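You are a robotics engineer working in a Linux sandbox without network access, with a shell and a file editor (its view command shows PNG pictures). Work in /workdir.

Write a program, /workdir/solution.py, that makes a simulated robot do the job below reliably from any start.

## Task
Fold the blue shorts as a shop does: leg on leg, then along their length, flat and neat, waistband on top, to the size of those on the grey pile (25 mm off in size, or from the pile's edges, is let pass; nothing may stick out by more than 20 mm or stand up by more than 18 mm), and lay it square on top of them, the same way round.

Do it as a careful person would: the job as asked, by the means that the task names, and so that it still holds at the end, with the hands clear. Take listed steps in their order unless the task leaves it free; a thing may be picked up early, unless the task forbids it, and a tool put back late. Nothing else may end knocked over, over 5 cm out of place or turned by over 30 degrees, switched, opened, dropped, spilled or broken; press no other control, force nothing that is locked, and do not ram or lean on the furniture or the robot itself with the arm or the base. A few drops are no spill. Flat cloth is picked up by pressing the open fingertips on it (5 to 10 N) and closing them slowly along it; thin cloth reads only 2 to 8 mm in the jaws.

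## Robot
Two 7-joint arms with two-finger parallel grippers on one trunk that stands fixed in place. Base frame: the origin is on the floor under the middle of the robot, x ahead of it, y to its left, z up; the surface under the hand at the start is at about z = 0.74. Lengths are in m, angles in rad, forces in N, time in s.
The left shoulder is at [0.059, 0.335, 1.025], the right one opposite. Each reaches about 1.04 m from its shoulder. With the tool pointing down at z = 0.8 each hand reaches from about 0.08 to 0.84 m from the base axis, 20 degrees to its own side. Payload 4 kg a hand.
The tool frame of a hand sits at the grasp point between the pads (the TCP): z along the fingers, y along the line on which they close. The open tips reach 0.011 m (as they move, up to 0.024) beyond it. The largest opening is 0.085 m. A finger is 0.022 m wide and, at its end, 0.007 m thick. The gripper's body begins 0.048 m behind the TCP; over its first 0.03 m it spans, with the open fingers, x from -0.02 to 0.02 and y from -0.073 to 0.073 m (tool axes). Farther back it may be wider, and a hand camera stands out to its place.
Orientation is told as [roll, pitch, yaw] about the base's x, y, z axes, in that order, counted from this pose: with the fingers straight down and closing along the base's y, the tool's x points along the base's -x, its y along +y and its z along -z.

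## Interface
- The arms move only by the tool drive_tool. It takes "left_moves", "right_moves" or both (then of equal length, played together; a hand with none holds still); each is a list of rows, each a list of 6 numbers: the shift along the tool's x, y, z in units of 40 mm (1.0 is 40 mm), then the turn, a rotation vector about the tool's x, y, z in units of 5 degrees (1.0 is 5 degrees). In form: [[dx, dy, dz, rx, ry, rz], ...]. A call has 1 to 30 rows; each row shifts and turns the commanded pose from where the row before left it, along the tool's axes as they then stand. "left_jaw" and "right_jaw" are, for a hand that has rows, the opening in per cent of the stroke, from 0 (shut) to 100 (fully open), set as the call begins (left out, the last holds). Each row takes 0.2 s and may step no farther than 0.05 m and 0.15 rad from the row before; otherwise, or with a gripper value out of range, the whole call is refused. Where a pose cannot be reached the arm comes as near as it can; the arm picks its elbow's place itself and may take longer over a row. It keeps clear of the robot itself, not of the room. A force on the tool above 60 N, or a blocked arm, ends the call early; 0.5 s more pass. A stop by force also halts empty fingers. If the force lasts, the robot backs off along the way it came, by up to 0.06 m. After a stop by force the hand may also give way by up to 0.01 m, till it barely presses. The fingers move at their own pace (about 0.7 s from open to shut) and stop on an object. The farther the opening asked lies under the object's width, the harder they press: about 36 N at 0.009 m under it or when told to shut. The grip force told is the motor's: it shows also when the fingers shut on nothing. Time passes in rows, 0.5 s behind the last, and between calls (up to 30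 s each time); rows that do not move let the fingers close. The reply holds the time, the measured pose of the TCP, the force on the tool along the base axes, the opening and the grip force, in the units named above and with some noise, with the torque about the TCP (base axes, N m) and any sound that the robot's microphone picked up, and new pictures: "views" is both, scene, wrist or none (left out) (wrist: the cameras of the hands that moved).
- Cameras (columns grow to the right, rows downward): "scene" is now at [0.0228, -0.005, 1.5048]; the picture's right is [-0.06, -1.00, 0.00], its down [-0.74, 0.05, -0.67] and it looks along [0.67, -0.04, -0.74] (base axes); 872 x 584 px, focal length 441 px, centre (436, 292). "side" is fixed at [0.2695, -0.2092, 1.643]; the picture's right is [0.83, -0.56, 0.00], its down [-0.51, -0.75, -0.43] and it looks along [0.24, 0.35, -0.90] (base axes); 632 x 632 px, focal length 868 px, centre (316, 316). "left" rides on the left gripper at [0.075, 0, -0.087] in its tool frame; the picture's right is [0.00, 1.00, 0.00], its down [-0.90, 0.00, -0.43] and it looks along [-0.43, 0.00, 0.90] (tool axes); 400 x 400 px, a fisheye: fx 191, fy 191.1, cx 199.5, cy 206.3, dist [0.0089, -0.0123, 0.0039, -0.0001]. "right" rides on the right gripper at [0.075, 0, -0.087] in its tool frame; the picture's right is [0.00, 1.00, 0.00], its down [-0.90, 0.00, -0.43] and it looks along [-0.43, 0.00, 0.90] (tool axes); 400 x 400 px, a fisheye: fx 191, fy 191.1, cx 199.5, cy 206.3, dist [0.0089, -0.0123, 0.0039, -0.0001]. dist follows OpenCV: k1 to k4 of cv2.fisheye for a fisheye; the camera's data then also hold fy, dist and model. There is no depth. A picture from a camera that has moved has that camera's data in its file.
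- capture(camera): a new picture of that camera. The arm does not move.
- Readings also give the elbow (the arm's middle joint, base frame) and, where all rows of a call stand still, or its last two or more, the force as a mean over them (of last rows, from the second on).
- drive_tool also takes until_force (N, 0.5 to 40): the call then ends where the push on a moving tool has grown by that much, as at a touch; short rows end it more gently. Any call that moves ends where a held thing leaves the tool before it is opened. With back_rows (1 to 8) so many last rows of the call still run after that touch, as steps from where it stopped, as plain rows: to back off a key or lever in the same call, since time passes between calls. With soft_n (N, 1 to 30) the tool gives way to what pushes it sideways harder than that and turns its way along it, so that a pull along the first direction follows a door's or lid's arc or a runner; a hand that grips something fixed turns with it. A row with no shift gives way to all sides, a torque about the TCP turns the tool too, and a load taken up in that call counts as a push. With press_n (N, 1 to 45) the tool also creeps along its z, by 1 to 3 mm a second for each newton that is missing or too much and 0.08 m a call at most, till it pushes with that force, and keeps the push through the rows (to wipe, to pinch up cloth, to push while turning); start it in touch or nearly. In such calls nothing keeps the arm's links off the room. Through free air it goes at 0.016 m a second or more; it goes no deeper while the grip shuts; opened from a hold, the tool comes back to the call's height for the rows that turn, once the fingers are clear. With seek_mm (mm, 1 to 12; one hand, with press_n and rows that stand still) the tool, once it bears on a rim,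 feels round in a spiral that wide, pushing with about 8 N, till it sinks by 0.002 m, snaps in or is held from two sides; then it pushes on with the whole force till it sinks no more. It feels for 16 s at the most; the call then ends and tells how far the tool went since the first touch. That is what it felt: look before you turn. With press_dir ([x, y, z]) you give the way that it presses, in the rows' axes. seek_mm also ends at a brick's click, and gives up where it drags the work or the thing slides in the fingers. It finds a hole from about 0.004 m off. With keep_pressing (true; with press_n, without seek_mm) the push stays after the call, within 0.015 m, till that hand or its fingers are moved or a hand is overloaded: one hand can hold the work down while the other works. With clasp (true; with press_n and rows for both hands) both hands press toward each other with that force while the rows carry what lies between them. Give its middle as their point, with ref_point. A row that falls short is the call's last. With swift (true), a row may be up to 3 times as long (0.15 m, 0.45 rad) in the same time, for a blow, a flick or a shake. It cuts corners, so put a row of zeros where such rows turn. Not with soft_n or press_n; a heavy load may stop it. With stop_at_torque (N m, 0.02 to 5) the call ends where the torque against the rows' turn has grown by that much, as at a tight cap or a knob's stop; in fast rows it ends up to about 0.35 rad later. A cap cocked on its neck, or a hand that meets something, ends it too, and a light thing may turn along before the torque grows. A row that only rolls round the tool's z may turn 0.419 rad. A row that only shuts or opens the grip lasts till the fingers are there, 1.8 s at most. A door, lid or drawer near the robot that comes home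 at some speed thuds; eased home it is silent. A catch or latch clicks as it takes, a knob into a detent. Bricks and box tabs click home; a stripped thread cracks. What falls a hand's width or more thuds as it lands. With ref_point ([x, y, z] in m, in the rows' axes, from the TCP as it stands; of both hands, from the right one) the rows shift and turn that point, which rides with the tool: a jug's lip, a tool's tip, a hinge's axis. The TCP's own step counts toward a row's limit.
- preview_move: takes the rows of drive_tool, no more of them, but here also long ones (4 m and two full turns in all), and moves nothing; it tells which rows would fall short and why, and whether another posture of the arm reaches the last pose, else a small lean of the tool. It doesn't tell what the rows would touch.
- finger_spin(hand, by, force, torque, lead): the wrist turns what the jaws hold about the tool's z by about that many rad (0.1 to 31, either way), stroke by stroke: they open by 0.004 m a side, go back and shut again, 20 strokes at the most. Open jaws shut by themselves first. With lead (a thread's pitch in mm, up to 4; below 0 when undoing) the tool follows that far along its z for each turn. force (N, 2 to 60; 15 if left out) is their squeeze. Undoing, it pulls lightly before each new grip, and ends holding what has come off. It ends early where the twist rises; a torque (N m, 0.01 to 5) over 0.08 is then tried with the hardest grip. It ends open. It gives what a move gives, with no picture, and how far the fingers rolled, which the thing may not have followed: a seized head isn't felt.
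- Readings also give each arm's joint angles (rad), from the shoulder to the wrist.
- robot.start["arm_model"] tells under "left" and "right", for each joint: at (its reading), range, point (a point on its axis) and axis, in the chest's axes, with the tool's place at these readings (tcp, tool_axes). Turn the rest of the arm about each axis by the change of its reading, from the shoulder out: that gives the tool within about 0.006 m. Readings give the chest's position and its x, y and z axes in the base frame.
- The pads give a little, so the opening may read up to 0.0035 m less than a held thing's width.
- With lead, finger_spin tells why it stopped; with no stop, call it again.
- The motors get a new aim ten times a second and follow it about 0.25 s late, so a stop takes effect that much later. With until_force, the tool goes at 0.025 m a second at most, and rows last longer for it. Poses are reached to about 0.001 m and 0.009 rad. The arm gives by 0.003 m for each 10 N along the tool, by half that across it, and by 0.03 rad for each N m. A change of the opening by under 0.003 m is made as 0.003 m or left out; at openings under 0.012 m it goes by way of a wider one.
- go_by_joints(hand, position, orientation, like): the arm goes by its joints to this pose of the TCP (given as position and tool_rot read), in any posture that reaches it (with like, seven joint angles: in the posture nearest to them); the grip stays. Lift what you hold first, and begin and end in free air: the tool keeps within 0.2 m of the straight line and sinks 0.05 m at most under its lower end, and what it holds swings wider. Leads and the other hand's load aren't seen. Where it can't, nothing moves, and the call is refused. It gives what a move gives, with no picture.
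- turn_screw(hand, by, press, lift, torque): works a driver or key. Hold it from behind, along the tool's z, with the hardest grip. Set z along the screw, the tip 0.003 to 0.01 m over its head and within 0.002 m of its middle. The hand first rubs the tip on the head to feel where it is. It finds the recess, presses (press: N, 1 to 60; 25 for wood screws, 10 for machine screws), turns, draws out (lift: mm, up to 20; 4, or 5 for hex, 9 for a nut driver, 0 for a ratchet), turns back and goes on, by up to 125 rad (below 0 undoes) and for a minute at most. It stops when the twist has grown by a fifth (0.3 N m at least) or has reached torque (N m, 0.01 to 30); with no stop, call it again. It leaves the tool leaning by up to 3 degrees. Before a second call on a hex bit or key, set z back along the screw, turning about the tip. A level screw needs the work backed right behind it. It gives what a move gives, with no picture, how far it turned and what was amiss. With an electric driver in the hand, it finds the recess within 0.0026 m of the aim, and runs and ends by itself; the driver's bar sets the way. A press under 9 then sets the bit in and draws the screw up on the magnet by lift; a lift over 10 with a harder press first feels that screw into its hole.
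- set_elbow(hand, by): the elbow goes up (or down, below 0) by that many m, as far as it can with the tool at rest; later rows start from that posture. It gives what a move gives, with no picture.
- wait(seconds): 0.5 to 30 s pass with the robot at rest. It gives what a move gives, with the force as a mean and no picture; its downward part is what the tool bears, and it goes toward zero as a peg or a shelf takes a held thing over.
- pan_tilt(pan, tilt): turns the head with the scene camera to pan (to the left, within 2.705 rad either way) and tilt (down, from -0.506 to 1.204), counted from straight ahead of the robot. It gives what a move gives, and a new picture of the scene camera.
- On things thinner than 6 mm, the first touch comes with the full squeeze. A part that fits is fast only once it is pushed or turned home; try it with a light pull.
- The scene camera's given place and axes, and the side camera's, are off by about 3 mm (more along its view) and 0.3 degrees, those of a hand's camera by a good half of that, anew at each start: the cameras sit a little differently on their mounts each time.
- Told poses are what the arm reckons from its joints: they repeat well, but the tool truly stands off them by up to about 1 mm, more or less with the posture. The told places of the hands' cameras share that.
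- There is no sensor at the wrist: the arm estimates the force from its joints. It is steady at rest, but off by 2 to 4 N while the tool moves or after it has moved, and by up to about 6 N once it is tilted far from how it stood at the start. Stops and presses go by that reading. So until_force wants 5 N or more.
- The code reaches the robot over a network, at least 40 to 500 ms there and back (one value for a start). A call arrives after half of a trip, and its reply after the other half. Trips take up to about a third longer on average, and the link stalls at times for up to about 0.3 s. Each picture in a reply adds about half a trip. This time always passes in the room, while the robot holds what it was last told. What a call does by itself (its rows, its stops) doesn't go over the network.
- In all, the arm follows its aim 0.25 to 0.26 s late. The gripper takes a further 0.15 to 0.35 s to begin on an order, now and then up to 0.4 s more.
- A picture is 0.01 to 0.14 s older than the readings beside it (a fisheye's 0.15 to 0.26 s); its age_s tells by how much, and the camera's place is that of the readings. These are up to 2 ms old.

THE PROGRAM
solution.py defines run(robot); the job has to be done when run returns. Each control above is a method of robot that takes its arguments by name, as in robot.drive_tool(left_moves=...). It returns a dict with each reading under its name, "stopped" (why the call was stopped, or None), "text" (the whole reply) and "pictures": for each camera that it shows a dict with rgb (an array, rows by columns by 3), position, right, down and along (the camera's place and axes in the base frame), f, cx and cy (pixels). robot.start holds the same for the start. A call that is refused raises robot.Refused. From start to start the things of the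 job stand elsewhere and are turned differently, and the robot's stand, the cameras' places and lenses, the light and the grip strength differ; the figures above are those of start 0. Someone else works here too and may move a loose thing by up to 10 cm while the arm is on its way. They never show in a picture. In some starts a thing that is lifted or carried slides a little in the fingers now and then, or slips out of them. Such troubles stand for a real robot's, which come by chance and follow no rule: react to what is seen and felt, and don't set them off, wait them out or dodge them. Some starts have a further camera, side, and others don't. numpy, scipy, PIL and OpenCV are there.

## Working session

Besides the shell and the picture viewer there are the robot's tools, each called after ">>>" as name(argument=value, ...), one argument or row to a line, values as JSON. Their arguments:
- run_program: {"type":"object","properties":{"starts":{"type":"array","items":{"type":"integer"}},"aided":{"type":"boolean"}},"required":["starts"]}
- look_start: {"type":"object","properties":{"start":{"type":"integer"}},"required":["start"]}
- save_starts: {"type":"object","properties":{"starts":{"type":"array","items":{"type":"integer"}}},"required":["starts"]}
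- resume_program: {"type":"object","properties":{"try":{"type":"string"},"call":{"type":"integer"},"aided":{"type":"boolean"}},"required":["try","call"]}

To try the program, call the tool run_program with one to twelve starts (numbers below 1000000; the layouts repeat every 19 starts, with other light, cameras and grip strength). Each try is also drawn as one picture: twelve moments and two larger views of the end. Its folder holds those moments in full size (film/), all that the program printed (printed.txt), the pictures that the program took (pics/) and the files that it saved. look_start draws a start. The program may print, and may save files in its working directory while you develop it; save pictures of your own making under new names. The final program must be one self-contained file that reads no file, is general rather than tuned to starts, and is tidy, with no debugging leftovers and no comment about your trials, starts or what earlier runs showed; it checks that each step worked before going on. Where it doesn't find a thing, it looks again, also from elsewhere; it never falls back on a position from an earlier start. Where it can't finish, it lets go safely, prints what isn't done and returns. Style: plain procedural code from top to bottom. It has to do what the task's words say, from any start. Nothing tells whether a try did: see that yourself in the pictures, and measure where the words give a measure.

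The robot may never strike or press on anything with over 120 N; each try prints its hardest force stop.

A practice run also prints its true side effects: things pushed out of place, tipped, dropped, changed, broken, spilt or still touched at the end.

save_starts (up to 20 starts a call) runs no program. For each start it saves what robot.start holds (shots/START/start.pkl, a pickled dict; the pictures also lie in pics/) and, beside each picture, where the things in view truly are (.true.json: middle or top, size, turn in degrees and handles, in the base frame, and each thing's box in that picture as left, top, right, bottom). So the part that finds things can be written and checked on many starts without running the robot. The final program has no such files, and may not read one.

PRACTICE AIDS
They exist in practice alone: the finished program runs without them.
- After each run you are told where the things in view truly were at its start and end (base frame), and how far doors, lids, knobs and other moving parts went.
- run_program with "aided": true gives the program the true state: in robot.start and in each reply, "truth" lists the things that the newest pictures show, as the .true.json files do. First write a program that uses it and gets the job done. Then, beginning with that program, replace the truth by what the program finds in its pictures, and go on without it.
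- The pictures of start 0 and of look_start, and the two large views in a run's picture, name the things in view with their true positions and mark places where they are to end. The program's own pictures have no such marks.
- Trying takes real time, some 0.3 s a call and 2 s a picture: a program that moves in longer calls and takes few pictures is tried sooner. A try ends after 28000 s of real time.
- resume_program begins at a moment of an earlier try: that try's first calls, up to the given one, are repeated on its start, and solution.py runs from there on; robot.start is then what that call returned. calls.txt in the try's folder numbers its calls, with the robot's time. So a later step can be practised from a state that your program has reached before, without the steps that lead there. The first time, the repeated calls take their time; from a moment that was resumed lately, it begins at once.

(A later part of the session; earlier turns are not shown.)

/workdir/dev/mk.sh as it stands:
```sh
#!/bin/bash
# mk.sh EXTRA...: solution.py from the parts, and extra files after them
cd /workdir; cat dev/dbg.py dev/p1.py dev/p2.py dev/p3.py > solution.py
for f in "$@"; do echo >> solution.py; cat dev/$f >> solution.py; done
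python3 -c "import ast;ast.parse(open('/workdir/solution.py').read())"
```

```bash
cd /workdir; cat dev/p2.py
```

```text
# ---------------------------------------------------------------- poses of a hand

def leaning(q):
    return Rot.from_rotvec(q[..., [4, 3, 3]] * [1, -1, 0])


def frame(q):
    """The tool's axes, as columns, at the pose or poses q."""
    return (leaning(q) * Rot.from_rotvec(q[..., 5:] * [0, 0, 1])).as_matrix() @ DOWN


def pose_of(p, R, yaw_near):
    lean = unit(R[..., :2, 2]) * np.arccos(np.clip(-R[..., 2:, 2], -1, 1))
    q = np.concatenate([p + 0 * R[..., 0], lean, 0 * lean[..., :1]], -1)
    q[..., 5] = yaw_near + wrap(angle(leaning(q).inv().apply(R[..., 0])) - yaw_near)
    return q


def measured(h, yaw_near):
    R = Rot.from_euler('xyz', STATE[h + '_tool_rot']).as_matrix() @ np.diag([-1., 1., -1.])
    return pose_of(np.array(STATE[h + '_position']), R, yaw_near)


def overhang(width):
    """How far the fingertips reach beyond the TCP at this opening."""
    return 0.0243 - 0.057 * (1 - np.sqrt(1 - ((width / 2 - 0.0055) / 0.057) ** 2))


def tip(h):
    return AIM[h][:3] + overhang(0.004) * frame(AIM[h])[:, 2]


def at_tip(Q):
    """Poses given for the shut fingertips, as poses of the TCP."""
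    Q[:, :3] -= overhang(0.004) * frame(Q)[:, :, 2]
    return Q


def shifted(q, dz, dxy=(0., 0.)):
    return q + np.array([*dxy, dz, 0, 0, 0])


def first_reached(h, Q, stretch=0.70):
    """The first of these poses that the arm reaches with its elbow out and its wrist clear of the body, or None."""
    z = frame(Q)[:, :, 2]
    wrist = Q[:, :3] - 0.31 * z
    gap = np.linalg.norm(wrist - SHOULDER[h], axis=1, keepdims=True)
    along = (wrist - SHOULDER[h]) / gap
    out = unit(np.cross([0, 0, SIDE[h]], along))
    bend = np.arccos(np.clip((0.3143 ** 2 + gap ** 2 - 0.4208 ** 2) / (2 * 0.3143 * gap), -1, 1))
    forearm = along * np.cos(bend) - (0.66 * SIDE[h] * np.cross(along, out) + 0.75 * out) * np.sin(bend)
    twist = Q[:, 5] - angle(leaning(Q).inv().apply(forearm))
    good = (0.29 < gap[:, 0]) & (gap[:, 0] < stretch) & ((forearm * z).sum(1) > np.cos(1.92)) & (abs(twist) < 2.85)
    good &= ((wrist[:, 0] > 0.24) | (SIDE[h] * wrist[:, 1] > 0.55)) & (np.linalg.norm(wrist - HEAD, axis=1) > 0.28)
    return Q[good.argmax()] if good.any() else None


def nearest_first(a, b, wanted):
    A = np.stack(np.meshgrid(a, b), -1).reshape(-1, 2)
    return A[np.argsort(np.linalg.norm(A - wanted, axis=1))]


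def hand_pose(h, p, yaw, lean=(0., 0.)):
    """The pose with the shut fingertips at p whose lean is nearest to the one given, or None."""
    change = nearest_first(np.arange(-33, 57) * 0.03, np.arange(-6, 7) * 0.1, (0, 0))
    lean = lean + turned(change, angle(np.array(p[:2]) - SHOULDER[h][:2]))
    Q = at_tip(np.hstack([np.tile(p, (len(lean), 1)), lean, np.full((len(lean), 1), yaw)]))
    q = first_reached(h, Q)
    return first_reached(h, Q, 0.722) if q is None else q


def edge_pose(h, p, inward, roll, tilt, width=0.008, give=1.5):
    """A pose across an edge, with the outer fingertip down at p, or None. It leans by roll toward `inward`, and by tilt
    toward the right of that; the roll gives way to the reach by up to `give`, and the tilt if that is not enough."""
    side = np.sign(tilt)
    A = nearest_first(roll + np.arange(-give, give + 0.01, 0.05), 4 * tilt + np.arange(-12, 13) * 0.2, (roll, 4 * tilt)) / [1, 4]
    A = A[(A[:, 0] < 1.6) & (abs(A[:, 1]) < 1.1)]
    R = (Rot.from_euler('z', inward) * Rot.from_euler('YX', -A) * Rot.from_euler('z', -side * np.pi / 2)).as_matrix() @ DOWN
    across = -side * R[:, :, 1]
    tcp = p + across * width / 2 - overhang(width) * R[:, :, 2]
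    tcp[:, 2] += np.maximum(0.007 * across[:, 2], -(width + 0.007) * across[:, 2]) + 0.011 * abs(R[:, 2, 0])
    return first_reached(h, pose_of(tcp, R, inward - side * np.pi / 2))


def view_pose(h, p):
    """A pose from which the hand's camera sees the cloth round p."""
    radial = angle(p - SHOULDER[h][:2])
    t = np.array(sorted(np.arange(-0.5, 1.2, 0.05), key=abs))[:, None]
    Q = np.hstack([np.tile([*p, TABLE_Z], (len(t), 1)), t * heading(radial), radial + 0 * t])
    Q[:, :3] -= frame(Q) @ [0.075, 0, 0.33]
    return first_reached(h, Q)


def pinch_pose(h, p, z, yaw, width):
    """A pose with both open fingertips on the level z around p; the yaw gives way where the reach asks for it."""
    radial = angle(p - SHOULDER[h][:2])
    for k in np.linspace(0, 1, 11):
        y = yaw + (radial - yaw) * k
        t = np.array(sorted(np.arange(-0.6, 0.76 + 0.35 * k, 0.04), key=abs))[:, None]
        back = overhang(width) * np.sin(t) - 0.011 * np.cos(t) * np.clip(t / 0.2, -1, 1)
        height = z + overhang(width) * np.cos(t) + 0.011 * abs(np.sin(t))
        q = first_reached(h, np.hstack([p - back * heading(y), height, t * heading(y), y + 0 * t]))
        if q is not None:
            return q
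    say('NO PINCH POSE', h, np.array(p), yaw)
    raise Lost('out of reach')


def closing_along(h, p, direction):
    """The yaw that closes the fingers along this direction, with the hand's camera away from the shoulder."""
    radial = angle(p - SHOULDER[h][:2])
    return radial + wrap(2 * (direction + np.pi / 2 - radial)) / 2


def resting(h):
    return np.array([0.38, SIDE[h] * 0.57, 1.08, 0, 0, 0])


# ---------------------------------------------------------------- moving

def note(reply):
    STATE.update({k: v for k, v in reply.items() if k != 'pictures'})
    log_reply(reply)
    return reply


def row(a, b):
    A, B = frame(a), frame(b)
    return [float(v) for v in (*(A.T @ (b[:3] - a[:3]) / 0.04), *(Rot.from_matrix(A.T @ B).as_rotvec() / np.radians(5)))]


def drive(robot, poses, **options):
    """One call that takes each hand through its poses, a row each."""
    rows = {h + '_moves': [row(a, b) for a, b in zip([AIM[h]] + qs[:-1], qs)] for h, qs in poses.items()}
    reply = note(robot.drive_tool(**rows, **options))
    STATE['short'] = False
    for h, qs in poses.items():
        now = measured(h, qs[-1][5])
        off = np.linalg.norm(now[:3] - qs[-1][:3]) > 0.01 or np.linalg.norm(row(now, qs[-1])[3:]) > 0.6
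        STATE['short'] |= off and 'press_n' not in options
        AIM[h] = now if off or reply['stopped'] or 'press_n' in options else qs[-1].copy()
    log_drive(reply, poses, options)
    return reply


def move(robot, paths, speed=0.24, hold=0, **options):
    """Take the hands through their waypoints together, at one speed or at one for each stretch."""
    if any(q is None for w in paths.values() for q in w):
        say('NO POSE', *[(h, [q is not None for q in w]) for h, w in paths.items()])
        raise Lost('out of reach')
    paths = {h: np.vstack([AIM[h], *w]) for h, w in paths.items()}
    step = 0.2 * np.asarray(speed)
    if step.max() > 0.049:
        options['swift'] = True
    D = np.array([np.diff(w, axis=0) for w in paths.values()])
    turn = np.linalg.norm(D[..., 3:5], axis=2) + abs(D[..., 5])
    s = np.cumsum([0, *(np.maximum(np.linalg.norm(D[..., :3], axis=2), turn / 3).max(0) / step + 1e-9)])
    at = np.concatenate([np.linspace(0, s[-1], max(1, int(np.ceil(s[-1] - 1e-6))) + 1)[1:], np.full(hold, s[-1])])
    poses = {h: [np.array([np.interp(t, s, w[:, k]) for k in range(6)]) for t in at] for h, w in paths.items()}
    for i in range(0, len(at), 30):
        reply = drive(robot, {h: qs[i:i + 30] for h, qs in poses.items()}, **options)
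        if reply['stopped']:
            raise Lost(reply['stopped'])
        if any(is_empty(h) for h in HELD):
            raise Lost('the cloth slipped out')
        if STATE['short']:
            break
    return reply


def path(hands, where, steps):
    return {h: [hand_pose(h, *where(h, s)) for s in steps] for h in hands}


def still(hands, rows=1):
    return {h: [AIM[h]] * rows for h in hands}


def jaws(hands, width):
    return {h + '_jaw': min(100., width / 0.00085) for h in hands}


def is_empty(h):
    return STATE[h + '_gripper_width'] < 0.0008


def set_posture(robot, h):
    """Bring the arm to rest with its elbow out; from higher up it has more room to swing round."""
    for rise in (0.1, 0.1, -0.2):
        try:
            note(robot.go_by_joints(hand=h, position=[float(v) for v in resting(h)[:3]], orientation=[0., 0., np.pi],
                                    like=[-1.25, 0.62, -1.3, 1.4, 0.6, 1.6, 0.]))
            AIM[h] = measured(h, 0.)
            say('posture', h, AIM[h], STATE[h + '_joint angles'])
            return
        except robot.Refused:
            say('posture refused')
            move(robot, {h: [shifted(AIM[h], rise)]})


def park(robot):
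    """Both hands out of the head's view, with their elbows out."""
    away = [h for h in HANDS if np.linalg.norm(AIM[h] - resting(h)) > 0.02]
    if away:
        move(robot, {h: [shifted(AIM[h], 0.05 * (AIM[h][2] < 0.95)), resting(h)] for h in away}, speed=0.45)
    for h in away:
        if STATE['short'] or not -2.1 < STATE[h + '_joint angles'][2] < -0.6:
            set_posture(robot, h)


def head_view(robot):
    return note(robot.capture(camera='scene'))['pictures']['scene']


def turn_head(robot, pan, tilt=0.85):
    return note(robot.pan_tilt(pan=pan, tilt=tilt))['pictures']['scene']


def look(robot):
    """Where the shorts lie, seen from the head with the hands out of the way."""
    park(robot)
    mask = shorts_mask(head_view(robot))
    for pan in (-0.7, 0.7):
        if area(mask) < 0.02:
            mask = shorts_mask(turn_head(robot, pan))
            turn_head(robot, 0.)
    if area(mask) < 0.02:
        raise Lost('the shorts are not in view')
    return mask


def hand_views(robot, places):
    """Pictures from the hands' cameras, each of its place."""
    return move(robot, {h: [view_pose(h, p)] for h, p in places.items()}, speed=0.45, hold=1, views='wrist')['pictures']


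# ---------------------------------------------------------------- handling cloth

def corner_near(mask, p, out, radius=0.07):
    P = GRID[mask]
    if not len(P):
        raise Lost('the shorts are not in view')
    d = np.linalg.norm(P - p, axis=1)
    return extreme(P[d < max(radius, d.min() + 0.03)], out)


def pinch(robot, poses):
    """From above these poses: press the open fingertips on the cloth and shut them along it."""
    move(robot, {h: [shifted(q, 0.04), shifted(q, 0.012), q] for h, q in poses.items()}, speed=[0.24, 0.2, 0.08])
    drive(robot, still(poses, 2), press_n=7)
    drive(robot, still(poses), press_n=7, **jaws(poses, 0))
    HELD.update(h for h in poses if not is_empty(h))


def hover(robot, poses, width):
    """Go above these poses with the jaws opened so far, and give the pictures of the hands' cameras."""
    above = {h: shifted(q, 0.085) for h, q in poses.items()}
    reply = move(robot, {h: [q] for h, q in above.items()}, speed=0.45, hold=1, views='wrist', **jaws(poses, width))
    if any(np.linalg.norm(AIM[h][:3] - q[:3]) > 0.03 for h, q in above.items()):
        raise Lost('out of reach')
    return reply['pictures']


def pinch_corners(robot, corners, width, inset):
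    """corners: for each hand the corner's place, the way it points and the way the fingers are to close.
    A hand that comes up empty tries again, wider open and farther in."""
    def poses(at):
        return {h: pinch_pose(h, p - inset * heading(corners[h][1]), floor(p) + 0.005, closing_along(h, p, corners[h][2]), width)
                for h, p in at.items()}

    for _ in range(3):
        expected = {h: c[0] for h, c in corners.items() if h not in HELD}
        pictures = hover(robot, poses(expected), width)
        at = {h: corner_near(shorts_mask(pictures[h], floor(p) + 0.006), p, corners[h][1], 0.06) + 0.002 * heading(corners[h][1])
              for h, p in expected.items()}
        say('pinch', *[(h, np.round(corners[h][0], 3).tolist(), np.round(at[h], 3).tolist()) for h in at])
        if any(np.linalg.norm(at[h] - p) > 0.08 for h, p in expected.items()):
            raise Lost('the shorts have been moved')
        pinch(robot, poses(at))
        if HELD.issuperset(corners):
            return
        say('MISS')
        empty = [h for h in at if h not in HELD]
        move(robot, {h: [shifted(AIM[h], 0.03)] for h in empty})
        width, inset = width + 0.01, inset + 0.007
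    raise Lost('the fingers shut on nothing')


def sweep_poses(edges, inward, tilt, thick, width, opening):
    """The poses in which the inner fingers pin the layers while the outer ones have swept in from `width` to `opening`."""
    roll = min(thick / (opening + 0.007), 0.45)
    ahead = np.array([*heading(inward), 0]) * (0.85 * (width - opening) - 0.007)
    poses = {h: edge_pose(h, p + ahead, inward, roll, tilt[h], opening, give=0.1) for h, p in edges.items()}
    if any(q is None for q in poses.values()):
        say('NO SWEEP POSE', edges, inward, roll, tilt)
        raise Lost('out of reach')
    return poses


def sweep_shut(robot, edges, inward, tilt, thick, width):
    """From above these edges: grip all their layers."""
    move(robot, {h: [shifted(q, 0.015), shifted(q, 0.002)] for h, q in sweep_poses(edges, inward, tilt, thick, width, width).items()}, speed=[0.2, 0.08])
    drive(robot, still(edges, 2), press_n=6)
    for opening in np.linspace(width, 0, 5)[1:]:
        poses = sweep_poses(edges, inward, tilt, thick, width, max(opening, 1.5 * thick))
        drive(robot, {h: list(np.linspace(AIM[h], q, 4)[1:]) for h, q in poses.items()}, press_n=6, **jaws(edges, opening))
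    HELD.update(edges)
    if any(STATE[h + '_gripper_width'] < 0.0055 for h in edges):
        raise Lost('the fingers did not catch all layers')


def edge_at(mask, pose, x, y):
    P = local(GRID[mask], pose)
    P = P[(abs(P[:, 1] - y) < 0.014) & (abs(P[:, 0] - x) < 0.08)]
    if len(P) < 50 or abs(P[:, 0].min() - x) > 0.04:
        raise Lost('the shorts have been moved')
    return np.percentile(P[:, 0], 0.5)


def grip_edge(robot, pose, x, lanes, tilt, thick, width):
    """Grip the near edge, at about x in the frame `pose`, with each hand in its lane. Gives its x in each lane."""
    def edges(at):
        return {h: np.array([*placed([at[h], y], pose), floor(placed([at[h] - 0.03, y], pose))]) for h, y in lanes.items()}

    pictures = hover(robot, sweep_poses(edges({h: x for h in lanes}), pose[2], tilt, thick, width, width), width)
    at = {h: edge_at(shorts_mask(pictures[h], TABLE_Z + thick), pose, x, y) for h, y in lanes.items()}
    sweep_shut(robot, edges(at), pose[2], tilt, thick, width)
    say('edge', x, at, lanes)
    return at


def let_go(robot, hands, width=0.04, brush=None):
    """Open and rise; with brush, first draw each hand that way, so that it lays the pinched bit down."""
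    hands = list(hands)
    HELD.difference_update(hands)
    drive(robot, still(hands), **jaws(hands, width))
    ways = {}
    for h in hands:
        slide = np.array([*heading(brush[h]), 0]) * 0.05 if brush else np.zeros(3)
        back = -0.04 * frame(AIM[h])[:, 2]
        ways[h] = [hand_pose(h, tip(h) + d, AIM[h][5], AIM[h][3:5]) for d in (slide, slide + back, slide + back + [0, 0, 0.05])]
        ways[h] = [shifted(AIM[h], 0.04 * i) if q is None else q for i, q in enumerate(ways[h])]
    move(robot, ways, speed=[0.1, 0.24, 0.24])


def tension():
    return (np.array(STATE['right_force']) - STATE['left_force']) @ unit(tip('left') - tip('right')) / 2


def hang_and_lay(robot, ends, trail, height, travel, yaws, low, widest=0, swing=False):
    """Lift the cloth till it hangs, then sink toward `ends` so that it lies down behind the hands in the direction `trail`.
    Two hands draw it taut first, up to `widest`, and shake it out; or a swing throws its lower edge out before it touches."""
    hands, ends = list(ends), dict(ends)
    start, yaw0 = {h: tip(h) for h in hands}, {h: AIM[h][5] for h in hands}
    yaw1 = {h: (yaw0[h] + yaws[h]) / 2 for h in hands}
    high = TABLE_Z + height

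    def hanging(h, back=0., up=0.):
        return np.array([*(ends[h] + (travel - back) * heading(trail)), high + up]), yaw1[h]

    def shaking(h, s):
        return hanging(h, 0.035 * s, 0.12 * s)

    def rising(h, s):
        return start[h] + (hanging(h)[0] - start[h]) * [s ** 1.5, s ** 1.5, min(1, 1.15 * s)], yaw0[h] + (yaw1[h] - yaw0[h]) * s

    def sinking(h, s):
        bottom = floor(ends[h]) + low
        return [*(ends[h] + travel * (1 - s) * heading(trail)), bottom + (high - bottom) * (1 - s) ** 1.35], yaw1[h] + (yaws[h] - yaw1[h]) * s

    while travel > 0.55 * height and any(np.linalg.norm(hanging(h)[0] - SHOULDER[h]) > 1.01 for h in hands):
        travel -= 0.02
    move(robot, path(hands, rising, np.linspace(0.05, 1, 9)), speed=[0.12, 0.24] + [0.33] * 7, hold=2, **V.get('hangview', {}))
    say('HANG', high, travel)
    while widest and tension() < 4 and np.linalg.norm(ends['left'] - ends['right']) < widest - 0.005:
        d = ends['left'] - ends['right']
        ends = {h: ends[h] + SIDE[h] * unit(d) * min(0.03, widest - np.linalg.norm(d)) / 2 for h in hands}
        move(robot, path(hands, hanging, [0.]), hold=2)
    if widest and not swing:
        move(robot, path(hands, shaking, [1, 0] * 3), speed=0.64, hold=2)
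    down = path(hands, sinking, np.linspace(0.1, 1, 10))
    if swing:
        to_and_fro = path(hands, hanging, [0.11, 0.22, 0.11, 0.])
        move(robot, {h: to_and_fro[h] + down[h] for h in hands}, speed=[0.37] * 2 + [0.45] * 2 + [0.55] * 5 + [0.4, 0.3, 0.24, 0.24, 0.15])
    else:
        move(robot, down, speed=[0.24] * 9 + [0.15])


def put_down(robot):
    """Bring whatever is still held down to the table, and let go."""
    HELD.difference_update([h for h in HANDS if is_empty(h)])
    if HELD and max(AIM[h][2] for h in HELD) > TABLE_Z + 0.12:
        try:
            for h in set(HANDS) - HELD:
                move(robot, {h: [shifted(AIM[h], 0.05), resting(h)]}, speed=0.45)
            shift = on_table(ROOM['lane'], ROOM['middle']) - np.mean([tip(h)[:2] for h in HELD], axis=0)
            move(robot, {h: [hand_pose(h, [*(tip(h)[:2] + shift * k), z], AIM[h][5]) for k, z in ((0.5, tip(h)[2]), (1, TABLE_Z + 0.07))] for h in HELD})
        except (Lost, robot.Refused) as why:
            print('Putting down early:', why)
    let_go(robot, HANDS)



def push_pile(robot, goal):
    """Slide the pile sideways to the pose `goal`, with the right hand's open fingers low against its edge."""
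    pile = ROOM['pile']
    leftward = local(goal[:2], pile)[1] > 0
    spot, inward, lean = ((-0.012, -0.148), 1.475, 0.15) if leftward else ((0.02, 0.155), -np.pi / 2, 0.55)

    def pushing(at, gap, z):
        way = heading(at[2] + inward)
        q = hand_pose('right', [*(placed(spot, at) - (0.011 + gap) * way), TABLE_Z + z], at[2] + inward - np.pi * leftward, lean * way)
        if q is not None:
            R = frame(q)
            q[:3] += (overhang(0.004) - overhang(0.085)) * R[:, 2] + [0, 0, 0.05 * abs(R[2, 1]) + 0.011 * abs(R[2, 0])]
        return q

    along = [pushing(on_arc(pile, goal, s), 0., 0.004) for s in np.linspace(0, 1, 7)]
    move(robot, {'right': [pushing(pile, 0.035, 0.13)]}, speed=0.45, **jaws(['right'], 0.085))
    move(robot, {'right': [pushing(pile, 0.035, 0.03), pushing(pile, 0.03, 0.004)] + along}, speed=[0.2, 0.1] + [0.07] * 7, hold=1)
    ROOM['pile'] = goal
    move(robot, {'right': [pushing(goal, 0.035, 0.01), pushing(goal, 0.045, 0.13)]}, speed=[0.12, 0.24])
```

```bash
cd /workdir; head -c 29000 dev/p3.py
```

```text
# ---------------------------------------------------------------- spreading the shorts out

def survey(robot):
    """Find the table and the pile, and share out the room between the pile and the table's left edge."""
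    for h in HANDS:
        AIM[h] = measured(h, -SIDE[h] * (STATE[h + '_joint angles'][6] + 0.6))
        set_posture(robot, h)
    aside, ahead = turn_head(robot, -0.6), turn_head(robot, 0.)
    ROOM.update(find_table(ahead, GRID[look(robot)].mean(0)))
    sightings = [find_pile(aside), find_pile(ahead)]
    for pan, tilt in ((-0.3, 0.7), (-1., 0.9), (0.5, 0.85)):
        if max(clear for _, clear in sightings) < 0.04:
            sightings.append(find_pile(turn_head(robot, pan, tilt)))
            turn_head(robot, 0.)
    ROOM['pile'], clear = max(sightings, key=lambda s: s[1])
    if clear < 0.025:
        raise Lost('the grey pile was not found')
    ROOM['edge'] = turned(placed(FOLDED, ROOM['pile']), -ROOM['turn'])[:, 1].max()
    ROOM['waist'] = max(ROOM['near'] + 0.02, 0.385)
    ROOM['middle'] = min(max(ROOM['edge'] + 0.36, 0.09 + 0.8 * (ROOM['waist'] - 0.385)), max(ROOM['left'] - 0.32, (ROOM['edge'] + ROOM['left']) / 2))
    ROOM['lane'] = max(ROOM['near'] + 0.18, 0.48)
    say('SETUP', V, ROOM)
    if np.linalg.norm(on_table(ROOM['waist'] + 0.45, ROOM['middle'] - 0.3) - SHOULDER['left'][:2]) > 1.08:
        raise Hopeless('both hands do not reach enough of the table')


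def draw_out(robot, mask):
    """Hang the shorts by one point and draw them out: what trails last is a corner. End with a far-apart pair in the hands."""
    P = GRID[mask]
    U = turned(P, -ROOM['turn'])
    P = P[(U[:, 0] > ROOM['near'] + 0.01) & (U[:, 1] < ROOM['left'] - 0.02)]
    if len(P) < 200:
        raise Lost('the shorts are off the table')
    near = P[np.linalg.norm(P - SHOULDER['left'][:2], axis=1) < 0.92]
    if len(near) < len(P) / 2:
        corner = extreme(P, ROOM['turn'] + 2.2)
        pinch_corners(robot, {'right': (corner, outward(P, corner), outward(P, corner))}, 0.045, 0.024)
        move(robot, {'right': [hand_pose('right', tip('right') + [0, 0, 0.3], AIM['right'][5])]})
        raise Lost('the shorts lie too far to the right')
    corner = near[np.argmax(np.linalg.norm(near - P.mean(0) + 0.03 * heading(ROOM['turn'] + np.pi + 2.4 * COUNT['draws']), axis=1))]
    COUNT['draws'] += 1
    out = outward(P, corner)
    trail = ROOM['turn'] - np.pi / 2
    end = on_table(ROOM['lane'], min(max(ROOM['edge'] + 0.06, -0.3) + 0.7, ROOM['left'] - 0.06))
    for i in range(4):
        pinch_corners(robot, {'left': (corner, out, out + np.pi / 2)}, 0.045, 0.018 if i else 0.024)
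        hang_and_lay(robot, {'left': end}, trail, 0.72, 0.7, {'left': angle(end - SHOULDER['left'][:2]) - 0.3}, 0.2)
        P = GRID[shorts_mask(head_view(robot))]
        corner = extreme(P, trail)
        out = outward(P, corner)
        length = np.linalg.norm(corner - tip('left')[:2])
        say('tip', corner, length)
        if length > (0.55, 0.48, 0.45, 0)[i]:
            break
        move(robot, {'left': [hand_pose('left', [*(end + 0.17 * heading(trail)), TABLE_Z + 0.06], AIM['left'][5])]}, speed=0.4)
        let_go(robot, ['left'])
    pinch_corners(robot, {'right': (corner, out, out + np.pi / 2)}, 0.045, 0.018)


def far_tip_and_end(mask):
    """The shorts lie as a triangle: its far tip and the end farther from it are the two hems."""
    P = GRID[mask]
    far = extreme(P, ROOM['turn'])
    return [far, max((extreme(P, ROOM['turn'] + a) for a in (2., -2.)), key=lambda p: np.linalg.norm(far - p))]


def waist_corners(mask, pose):
    return {side: corner_near(mask, placed(SEAM[0] * [1, side], pose), pose[2] + side * 0.75 * np.pi) for side in (1, -1)}


def take_tips(robot, mask, tips):
    P = GRID[mask]
    tips = sorted(tips, key=lambda p: -turned(p, -ROOM['turn'])[1])
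    pinch_corners(robot, {h: (p, outward(P, p), outward(P, p)) for h, p in zip(HANDS, tips)}, 0.045, 0.017)


def lay_wide(robot):
    """Stretch what the hands hold and lay it out toward the robot."""
    d = tip('left') - tip('right')
    span = min(np.linalg.norm(d), 0.53)
    turn = wrap(ROOM['turn'] + np.pi / 2 - angle(d))
    ends = {h: on_table(max(ROOM['near'] + 0.03, 0.37), min(ROOM['middle'], 0.38) + SIDE[h] * span / 2) for h in HANDS}
    hang_and_lay(robot, ends, ROOM['turn'], 0.5, 0.55, {h: AIM[h][5] + turn for h in HANDS}, 0.025, widest=0.565)
    let_go(robot, HANDS)


def lay_flat(robot, mask, pose):
    """The waistband lies on the far side: take it by its ends and lay the shorts flat, with it toward the robot."""
    corners = waist_corners(mask, pose)
    out = {h: pose[2] - SIDE[h] * 0.75 * np.pi for h in HANDS}
    pinch_corners(robot, {h: (corners[-SIDE[h]], out[h], out[h]) for h in HANDS}, 0.04, 0.006)
    yaws = {h: AIM[h][5] + wrap(ROOM['turn'] + np.pi - pose[2]) - SIDE[h] * np.pi / 2 for h in HANDS}
    span = min(0.31, np.linalg.norm(tip('left') - tip('right')) - 0.02)
    ends = {h: on_table(ROOM['waist'] + 0.024, min(ROOM['middle'], 0.33) + SIDE[h] * span / 2) for h in HANDS}
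    hang_and_lay(robot, ends, ROOM['turn'], 0.52, 0.57, yaws, 0.02, widest=0.32, swing=True)
    let_go(robot, HANDS, brush={h: ROOM['turn'] + SIDE[h] * 2.1 for h in HANDS})


def leg_is_flat(mask, pose, side, slack):
    """Whether this leg lies at full width, with no corner tucked under. The left one is picked up by its corner, and must be the neater."""
    P = local(GRID[mask], pose) * [1, side]
    P = P[P[:, 1] > 0]
    if not len(P):
        return False
    outer, inner = extreme(P, 0.85), extreme(P, -0.7)
    say('leg', side, outer, inner, filled(P, outer), filled(P, inner))
    return (filled(P, outer) < 0.425 - 0.02 * side + 1.5 * slack and filled(P, inner) < 0.44 + 1.5 * slack
            and outer[1] - inner[1] > 0.215 - 0.7 * slack and min(outer[0], inner[0]) > 0.43 + 0.005 * side - slack)


def lies_flat(mask, pose, slack):
    return area(mask) > 0.2 and all([leg_is_flat(mask, pose, side, slack) for side in (1, -1)])


def spread(robot):
    """Work the shorts from a heap to lying flat. Each time they have to be laid again, a little more is let pass."""
    last = None
    while STATE['t'] < TIME_LIMIT:
        mask = look(robot)
        pose, contrast = max((fit(mask, HIPS, ROOM['turn'] + a, 35, 0.02) for a in (0, np.pi)), key=lambda f: f[1].mean())
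        facing = np.cos(pose[2] - ROOM['turn'])
        hips = contrast.mean() > max(0.6, 1.2 - 4 * area(mask))
        blunt = max(filled(GRID[mask], p) for p in waist_corners(mask, pose).values())
        slack = np.clip(0.006 * (COUNT['lays'] - 1), 0, 0.035)
        say('STATE', int(last == 'drawn'), COUNT['lays'], area(mask), pose, contrast.mean(), blunt)
        if facing > 0.96 and contrast.mean() > 0.955 and blunt < 0.43 + 2 * slack and lies_flat(mask, pose, slack):
            return
        try:
            if hips and facing < 0 and (blunt < 0.43 or last == 'hems'):
                last = 'waistband'
                lay_flat(robot, mask, pose)
                COUNT['lays'] += 1
                continue
            if hips:
                last = 'hems'
                take_tips(robot, mask, [extreme(GRID[mask], pose[2] + a) for a in (0.85, -0.85)])
            elif last in ('drawn', 'hems') and area(mask) > 0.118:
                last = 'triangle'
                take_tips(robot, mask, far_tip_and_end(mask))
            else:
                last = 'drawn'
                draw_out(robot, mask)
            lay_wide(robot)
        except (Lost, robot.Refused) as why:
            say('LOST', str(why))
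            last = None
            put_down(robot)
    raise Hopeless('the shorts would not lie flat')


# ---------------------------------------------------------------- folding

def fold_legs(robot):
    """Lay the left leg on the right: the left hand carries the hem's corner, the right hand the waistband's.
    Only the very corners are pinched, so that the seam between them is taut and cannot flop over."""
    mask = look(robot)
    pose, _ = fit(mask, HIPS, ROOM['turn'], 20, 0.02)
    if not lies_flat(mask, pose, 0.04):
        raise Spoiled('the shorts do not lie flat')
    out, corner = {'left': 0.9, 'right': 0.75 * np.pi}, {'left': SEAM[-1], 'right': SEAM[0]}
    at = {(h, s): corner_near(mask, placed(corner[h] * [1, s], pose), pose[2] + s * out[h]) for h in HANDS for s in (1, -1)}
    pinch_corners(robot, {h: (at[h, 1], pose[2] + out[h], pose[2] + out[h]) for h in HANDS}, 0.026, 0.005)
    start, yaw = {h: tip(h) for h in HANDS}, {h: AIM[h][5] for h in HANDS}
    waist = local(at['right', -1], pose) + [0.005, 0.008]
    seam = np.linalg.norm(start['left'] - start['right']) - 0.002
    lean = AIM['right'][3:5].copy()

    def arc(h, s):
        radius = (ends[h] - start[h][:2]) / 2
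        z = start[h][2] + (floor(ends[h]) + low[h] - start[h][2]) * s ** 0.3 + 0.75 * np.linalg.norm(radius) * np.sin(np.pi * s)
        return ([*(start[h][:2] + radius * (1 - np.cos(np.pi * s))), z], yaw[h] - 2 * (yaw[h] - pose[2]) * s,
                (h == 'right') * (lean * (1 - s) + 0.6 * s * heading(pose[2] + np.pi / 2)))

    # Near the end of its reach the left hand lies nearly level, and has to stay higher.
    for hem in np.arange(min(local(at['left', -1], pose)[1], -0.3), -0.2, 0.005):
        ends = {'right': placed(waist, pose), 'left': placed([waist[0] + np.sqrt(seam ** 2 - (hem - waist[1]) ** 2), hem], pose)}
        low = {'right': 0.018, 'left': np.interp(np.linalg.norm(ends['left'] - SHOULDER['left'][:2]), [0.975, 1.01], [0.018, 0.048])}
        if all(hand_pose('left', *arc('left', s)) is not None for s in (0.85, 0.93, 1)):
            break
    say('hem', hem, low['left'], hand_pose('left', *arc('left', 1)))
    move(robot, path(HANDS, arc, np.linspace(0.06, 1, 14)), speed=[0.15] + [0.24] * 11 + [0.15, 0.1])
    let_go(robot, HANDS, 0.022)


def fold_length(robot):
    """Lay the waistband over the legs, square to the first fold, as far as makes the pile's length."""
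    mask = look(robot)
    pose, contrast = fit(mask, HALF, ROOM['turn'], 20, 0.02)
    P = local(GRID[mask], pose)
    say('HALF', pose, contrast.mean(), area(mask), bounds(P))
    leg_is_flat(mask, pose, -1, 0)
    if contrast.mean() < 0.7 or not 0.095 < area(mask) < 0.13:
        raise Spoiled('the legs do not lie on each other')
    xs = np.arange(0.03, 0.24, 0.02)
    slope, offset = np.polyfit(xs, [P[abs(P[:, 0] - x) < 0.01][:, 1].max() for x in xs], 1)
    width = (offset + slope * P[:, 0] - P[:, 1]).max()
    say('width', width, slope)
    if (area(mask) < 0.109 or width < 0.285) and STATE['t'] < LAST_RESTART:
        raise Spoiled('the side seam has flopped over')
    # Aiming the waistband a little to the left makes up for the width that the first fold has taken.
    pose[2] += slope + 0.016 + np.clip(2.5 * (0.307 - width), -0.016, 0.025)
    P = local(GRID[mask], pose)
    right, left = bounds(P[P[:, 0] < 0.04])[:, 1]
    lanes = {'left': left - 0.018, 'right': min(left - 0.144, right + 0.035)}
    tilt = {h: SIDE[h] * 0.55 for h in HANDS}
    at = grip_edge(robot, pose, 0., lanes, tilt, 0.005, 0.065)
    start = {h: local(tip(h)[:2], pose)[0] for h in HANDS}
    spine = np.mean(list(at.values())) + 0.263

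    def carried(h, x, z, y=0.):
        return edge_pose(h, [*placed([x, lanes[h] + y], pose), TABLE_Z + z], pose[2], -0.3, tilt[h])

    # Where the far end is out of reach, a higher lift first draws the legs nearer.
    drawn = 0.
    while drawn < 0.15 and any(carried(h, 2 * spine - start[h] + 0.02 - drawn, 0.022) is None for h in HANDS):
        drawn += 0.01
    say('drawn', drawn, pose[2])
    ways = {}
    for h in HANDS:
        radius = spine - start[h]
        angles = np.linspace(np.arccos(min(1 - (drawn + 0.09) / radius, 0.6)), np.pi, 10)
        ways[h] = [carried(h, start[h] + 0.03, 0.06 + 1.6 * drawn, -min(drawn, 0.06))]
        ways[h] += [carried(h, spine - drawn - radius * np.cos(a), 0.022 + 0.62 * radius * np.sin(a)) for a in angles]
    move(robot, ways, speed=[0.15] + [0.2] * 9 + [0.1])
    let_go(robot, HANDS, 0.035, brush={h: pose[2] for h in HANDS})


# ---------------------------------------------------------------- onto the pile

def laying(h, pile, lane, first, last, s):
    """A hand on its way down, from x = first to x = last in the pile's frame, with the shorts hanging by their fold."""
    z = PILE_Z + 0.012 + (HANG - 0.012) * (1 - s) ** 1.35
    q = edge_pose(h, [*placed([first + (last - first) * s, lane], pile), z], pile[2], 0.9 * s, FOLD_TILT[h])
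    # A hand that cannot lean so far stays higher, or its upper finger would drag the shorts along as it leaves.
    return None if q is None else shifted(q, 0.027 * max(0., np.sin(0.85 * s) - abs(frame(q)[2, 1])))


def can_lay(pile, first, lanes):
    return all(laying(h, pile, lanes[h], first, -0.1, s) is not None for h in HANDS for s in (0, 0.5, 1))


def locate_pile(robot):
    """Measure the pile from close by; where it does not show, look for it with the head first."""
    for pan in (None, -0.6, 0.):
        if pan is not None:
            park(robot)
            pose, clear = find_pile(turn_head(robot, pan))
            turn_head(robot, 0.)
            if clear < 0.025:
                continue
            ROOM['pile'] = pose
        pose, clear = find_pile(hand_views(robot, {'right': ROOM['pile'][:2]})['right'])
        if clear > 0.05:
            ROOM['pile'] = pose
            return pose
    raise Lost('the grey pile was not found')


def bring_pile_near(robot):
    """Where the left hand cannot get beyond the pile, slide the pile nearer for the time being."""
    lanes = {'left': 0.112, 'right': -0.09}
    for _ in range(3):
        pile = locate_pile(robot)
        if can_lay(pile, 0.18, lanes):
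            return
        goals = [np.array([*placed(0.3 * (heading(a) - [1, 0]), pile), pile[2] + a]) for a in np.arange(0, 0.9, 0.03)]
        goal = next((g for short, g in zip(goals, goals[3:]) if can_lay(short, 0.19, lanes)), None)
        say('PUSH', pile, goal)
        if goal is None:
            break
        ROOM.setdefault('home', pile)
        push_pile(robot, goal)
    raise Lost('the pile is out of reach')


def lay_on_pile(robot):
    """Lift the folded shorts by their fold, and lay them on the pile as they hang from it."""
    mask = look(robot)
    if not 0.05 < area(mask) < 0.1:
        raise Spoiled('the shorts are not folded')
    mask = shorts_mask(hand_views(robot, {'left': GRID[mask].mean(0)})['left'], TABLE_Z + 0.012)
    pose, contrast = fit(mask, FOLDED, ROOM['turn'], 25)
    low, high = bounds(local(GRID[mask], pose))
    pose[:2] = placed((low + high) / 2, pose)
    P, spine = local(GRID[mask], pose), (low[0] - high[0]) / 2
    say('FOLDED', pose, contrast.mean(), area(mask), high - low)
    if contrast.mean() < 0.65 or abs(high - low - SIZE).max() > (0.022 if STATE['t'] < LAST_RESTART else 0.03):
        raise Spoiled('the shorts are not folded neatly')
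    bring_pile_near(robot)
    pile = ROOM['pile']
    right, left = bounds(P[P[:, 0] < spine + 0.035])[:, 1]
    lanes = {'left': left - 0.04, 'right': right + 0.038}
    first = next((x for x in (0.19, 0.18, 0.17) if can_lay(pile, x, lanes)), 0.16)
    say('GOAL', pile, first)
    at = grip_edge(robot, pose, spine, lanes, FOLD_TILT, 0.012, 0.06)
    start = {h: tip(h)[:2] for h in HANDS}
    last = {h: spine + local(start[h], pose)[0] - at[h] - 0.005 for h in HANDS}

    def rising(h, s):
        p = [*(start[h] + 0.1 * s ** 1.5 * heading(pose[2])), TABLE_Z + (PILE_Z + HANG - TABLE_Z) * s]
        return edge_pose(h, p, pose[2], 0.45 * (1 - s), FOLD_TILT[h])

    def carrying(h, s):
        a, b = start[h] + 0.1 * heading(pose[2]), placed([first, lanes[h]], pile)
        return edge_pose(h, [*(a + (b - a) * s), PILE_Z + HANG], pose[2] + wrap(pile[2] - pose[2]) * s, 0., FOLD_TILT[h])

    steps = np.linspace(0.1, 1, 10)
    move(robot, {h: [rising(h, s) for s in steps] for h in HANDS}, speed=[0.1] + [0.2] * 9)
    move(robot, {h: [carrying(h, s) for s in steps] for h in HANDS}, speed=[0.15] + [0.24] * 8 + [0.12], hold=2)
    move(robot, {h: [laying(h, pile, lanes[h], first, last[h], s) for s in steps] for h in HANDS}, speed=[0.18] * 9 + [0.1])
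    let_go(robot, HANDS, 0.03, brush={h: pile[2] + np.pi for h in HANDS})


def top_view(robot):
    """The shorts on the pile, seen from close by: their mask, their pose and how well they fill the pile's outline."""
    park(robot)
    head_view(robot)
    mask = shorts_mask(hand_views(robot, {'right': ROOM['pile'][:2]})['right'], PILE_Z + 0.012)
    pose, contrast = fit(mask, FOLDED, ROOM['pile'][2], 25)
    return mask, pose, contrast.mean()


def inspect(robot):
    """Check the size, the place and the outline of the shorts on the pile."""
    mask, pose, contrast = top_view(robot)
    if area(mask) < 0.055:
        raise Spoiled('the shorts do not cover the pile')
    low, high = bounds(local(GRID[mask], ROOM['pile']))
    off = np.array([low + SIZE / 2, high - SIZE / 2])
    say('RESULT', local(pose[:2], ROOM['pile']), pose[2] - ROOM['pile'][2], contrast, area(mask), off)
    if contrast < 0.72 or abs(pose[2] - ROOM['pile'][2]) > 0.11 or abs(off).max() > 0.021 or abs(high - low - SIZE).max() > 0.023:
        raise Spoiled('the shorts do not lie square on the pile')


def put_pile_back(robot):
    """Slide the pile back to where it stood, if it was moved."""
    for _ in range(3):
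        if 'home' not in ROOM:
            return
        park(robot)
        push_pile(robot, ROOM['home'])
        mask, pose, contrast = top_view(robot)
        if contrast > 0.7:
            ROOM['pile'] = pose
        elif area(mask & (np.linalg.norm(GRID - ROOM['pile'][:2], axis=2) < 0.2)) < 0.01:
            locate_pile(robot)
        say('BACK', local(ROOM['pile'][:2], ROOM['home']), ROOM['pile'][2] - ROOM['home'][2], contrast, area(mask), np.ptp(bounds(local(GRID[mask], pose)), axis=0))
        if abs(local(ROOM['pile'][:2], ROOM['home'])[1]) < 0.025:
            del ROOM['home']
    if 'home' in ROOM:
        raise Lost('the pile is not back in its place')


def attempt(step, robot):
    """Run a step; gives what went wrong in it, or None."""
    try:
        step(robot)
    except (Lost, robot.Refused) as why:
        say('LOST', step.__name__, repr(why))
        return why


def run(robot):
    note(robot.start)
    steps = [survey, put_pile_back, spread, fold_legs, fold_length, lay_on_pile, inspect, put_pile_back, park]
    done = failures = restarts = 0
    while done < len(steps):
        why = attempt(steps[done], robot)
        if why is None:
            done, failures = done + 1, 0
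            continue
        attempt(put_down, robot)
        failures += 1
        if failures < 4 and not isinstance(why, (Spoiled, Hopeless)):
            continue
        if isinstance(why, Hopeless) or not 2 < done < 7 or restarts > 7 or STATE['t'] > LAST_RESTART:
            attempt(put_pile_back, robot)
            attempt(park, robot)
            print(f"Not done, from the step '{steps[done].__name__}' on: {why}.")
            say('END')
            return
        done, failures, restarts = 1, 0, restarts + 1
    print('The shorts lie folded on the pile.')
```

```bash
cd /workdir; tail -c +29001 dev/p3.py
```

```text
(no output)
```

```bash
cd /workdir; dev/mk.sh faults.py; tail -5 solution.py
```

```text
            n = int(F[2] * len(paths['left'])); V['fault'] = None
            _move2(robot, {h: w[:n] for h, w in paths.items()}, speed=speed[:n])
            drive(robot, still([F[3]], 3), **jaws([F[3]], 0.04)); drive(robot, still([F[3]]), **jaws([F[3]], 0))
            say('FAULT'); raise Lost('let go on purpose')
    return _move2(robot, paths, speed=speed, **k)
```

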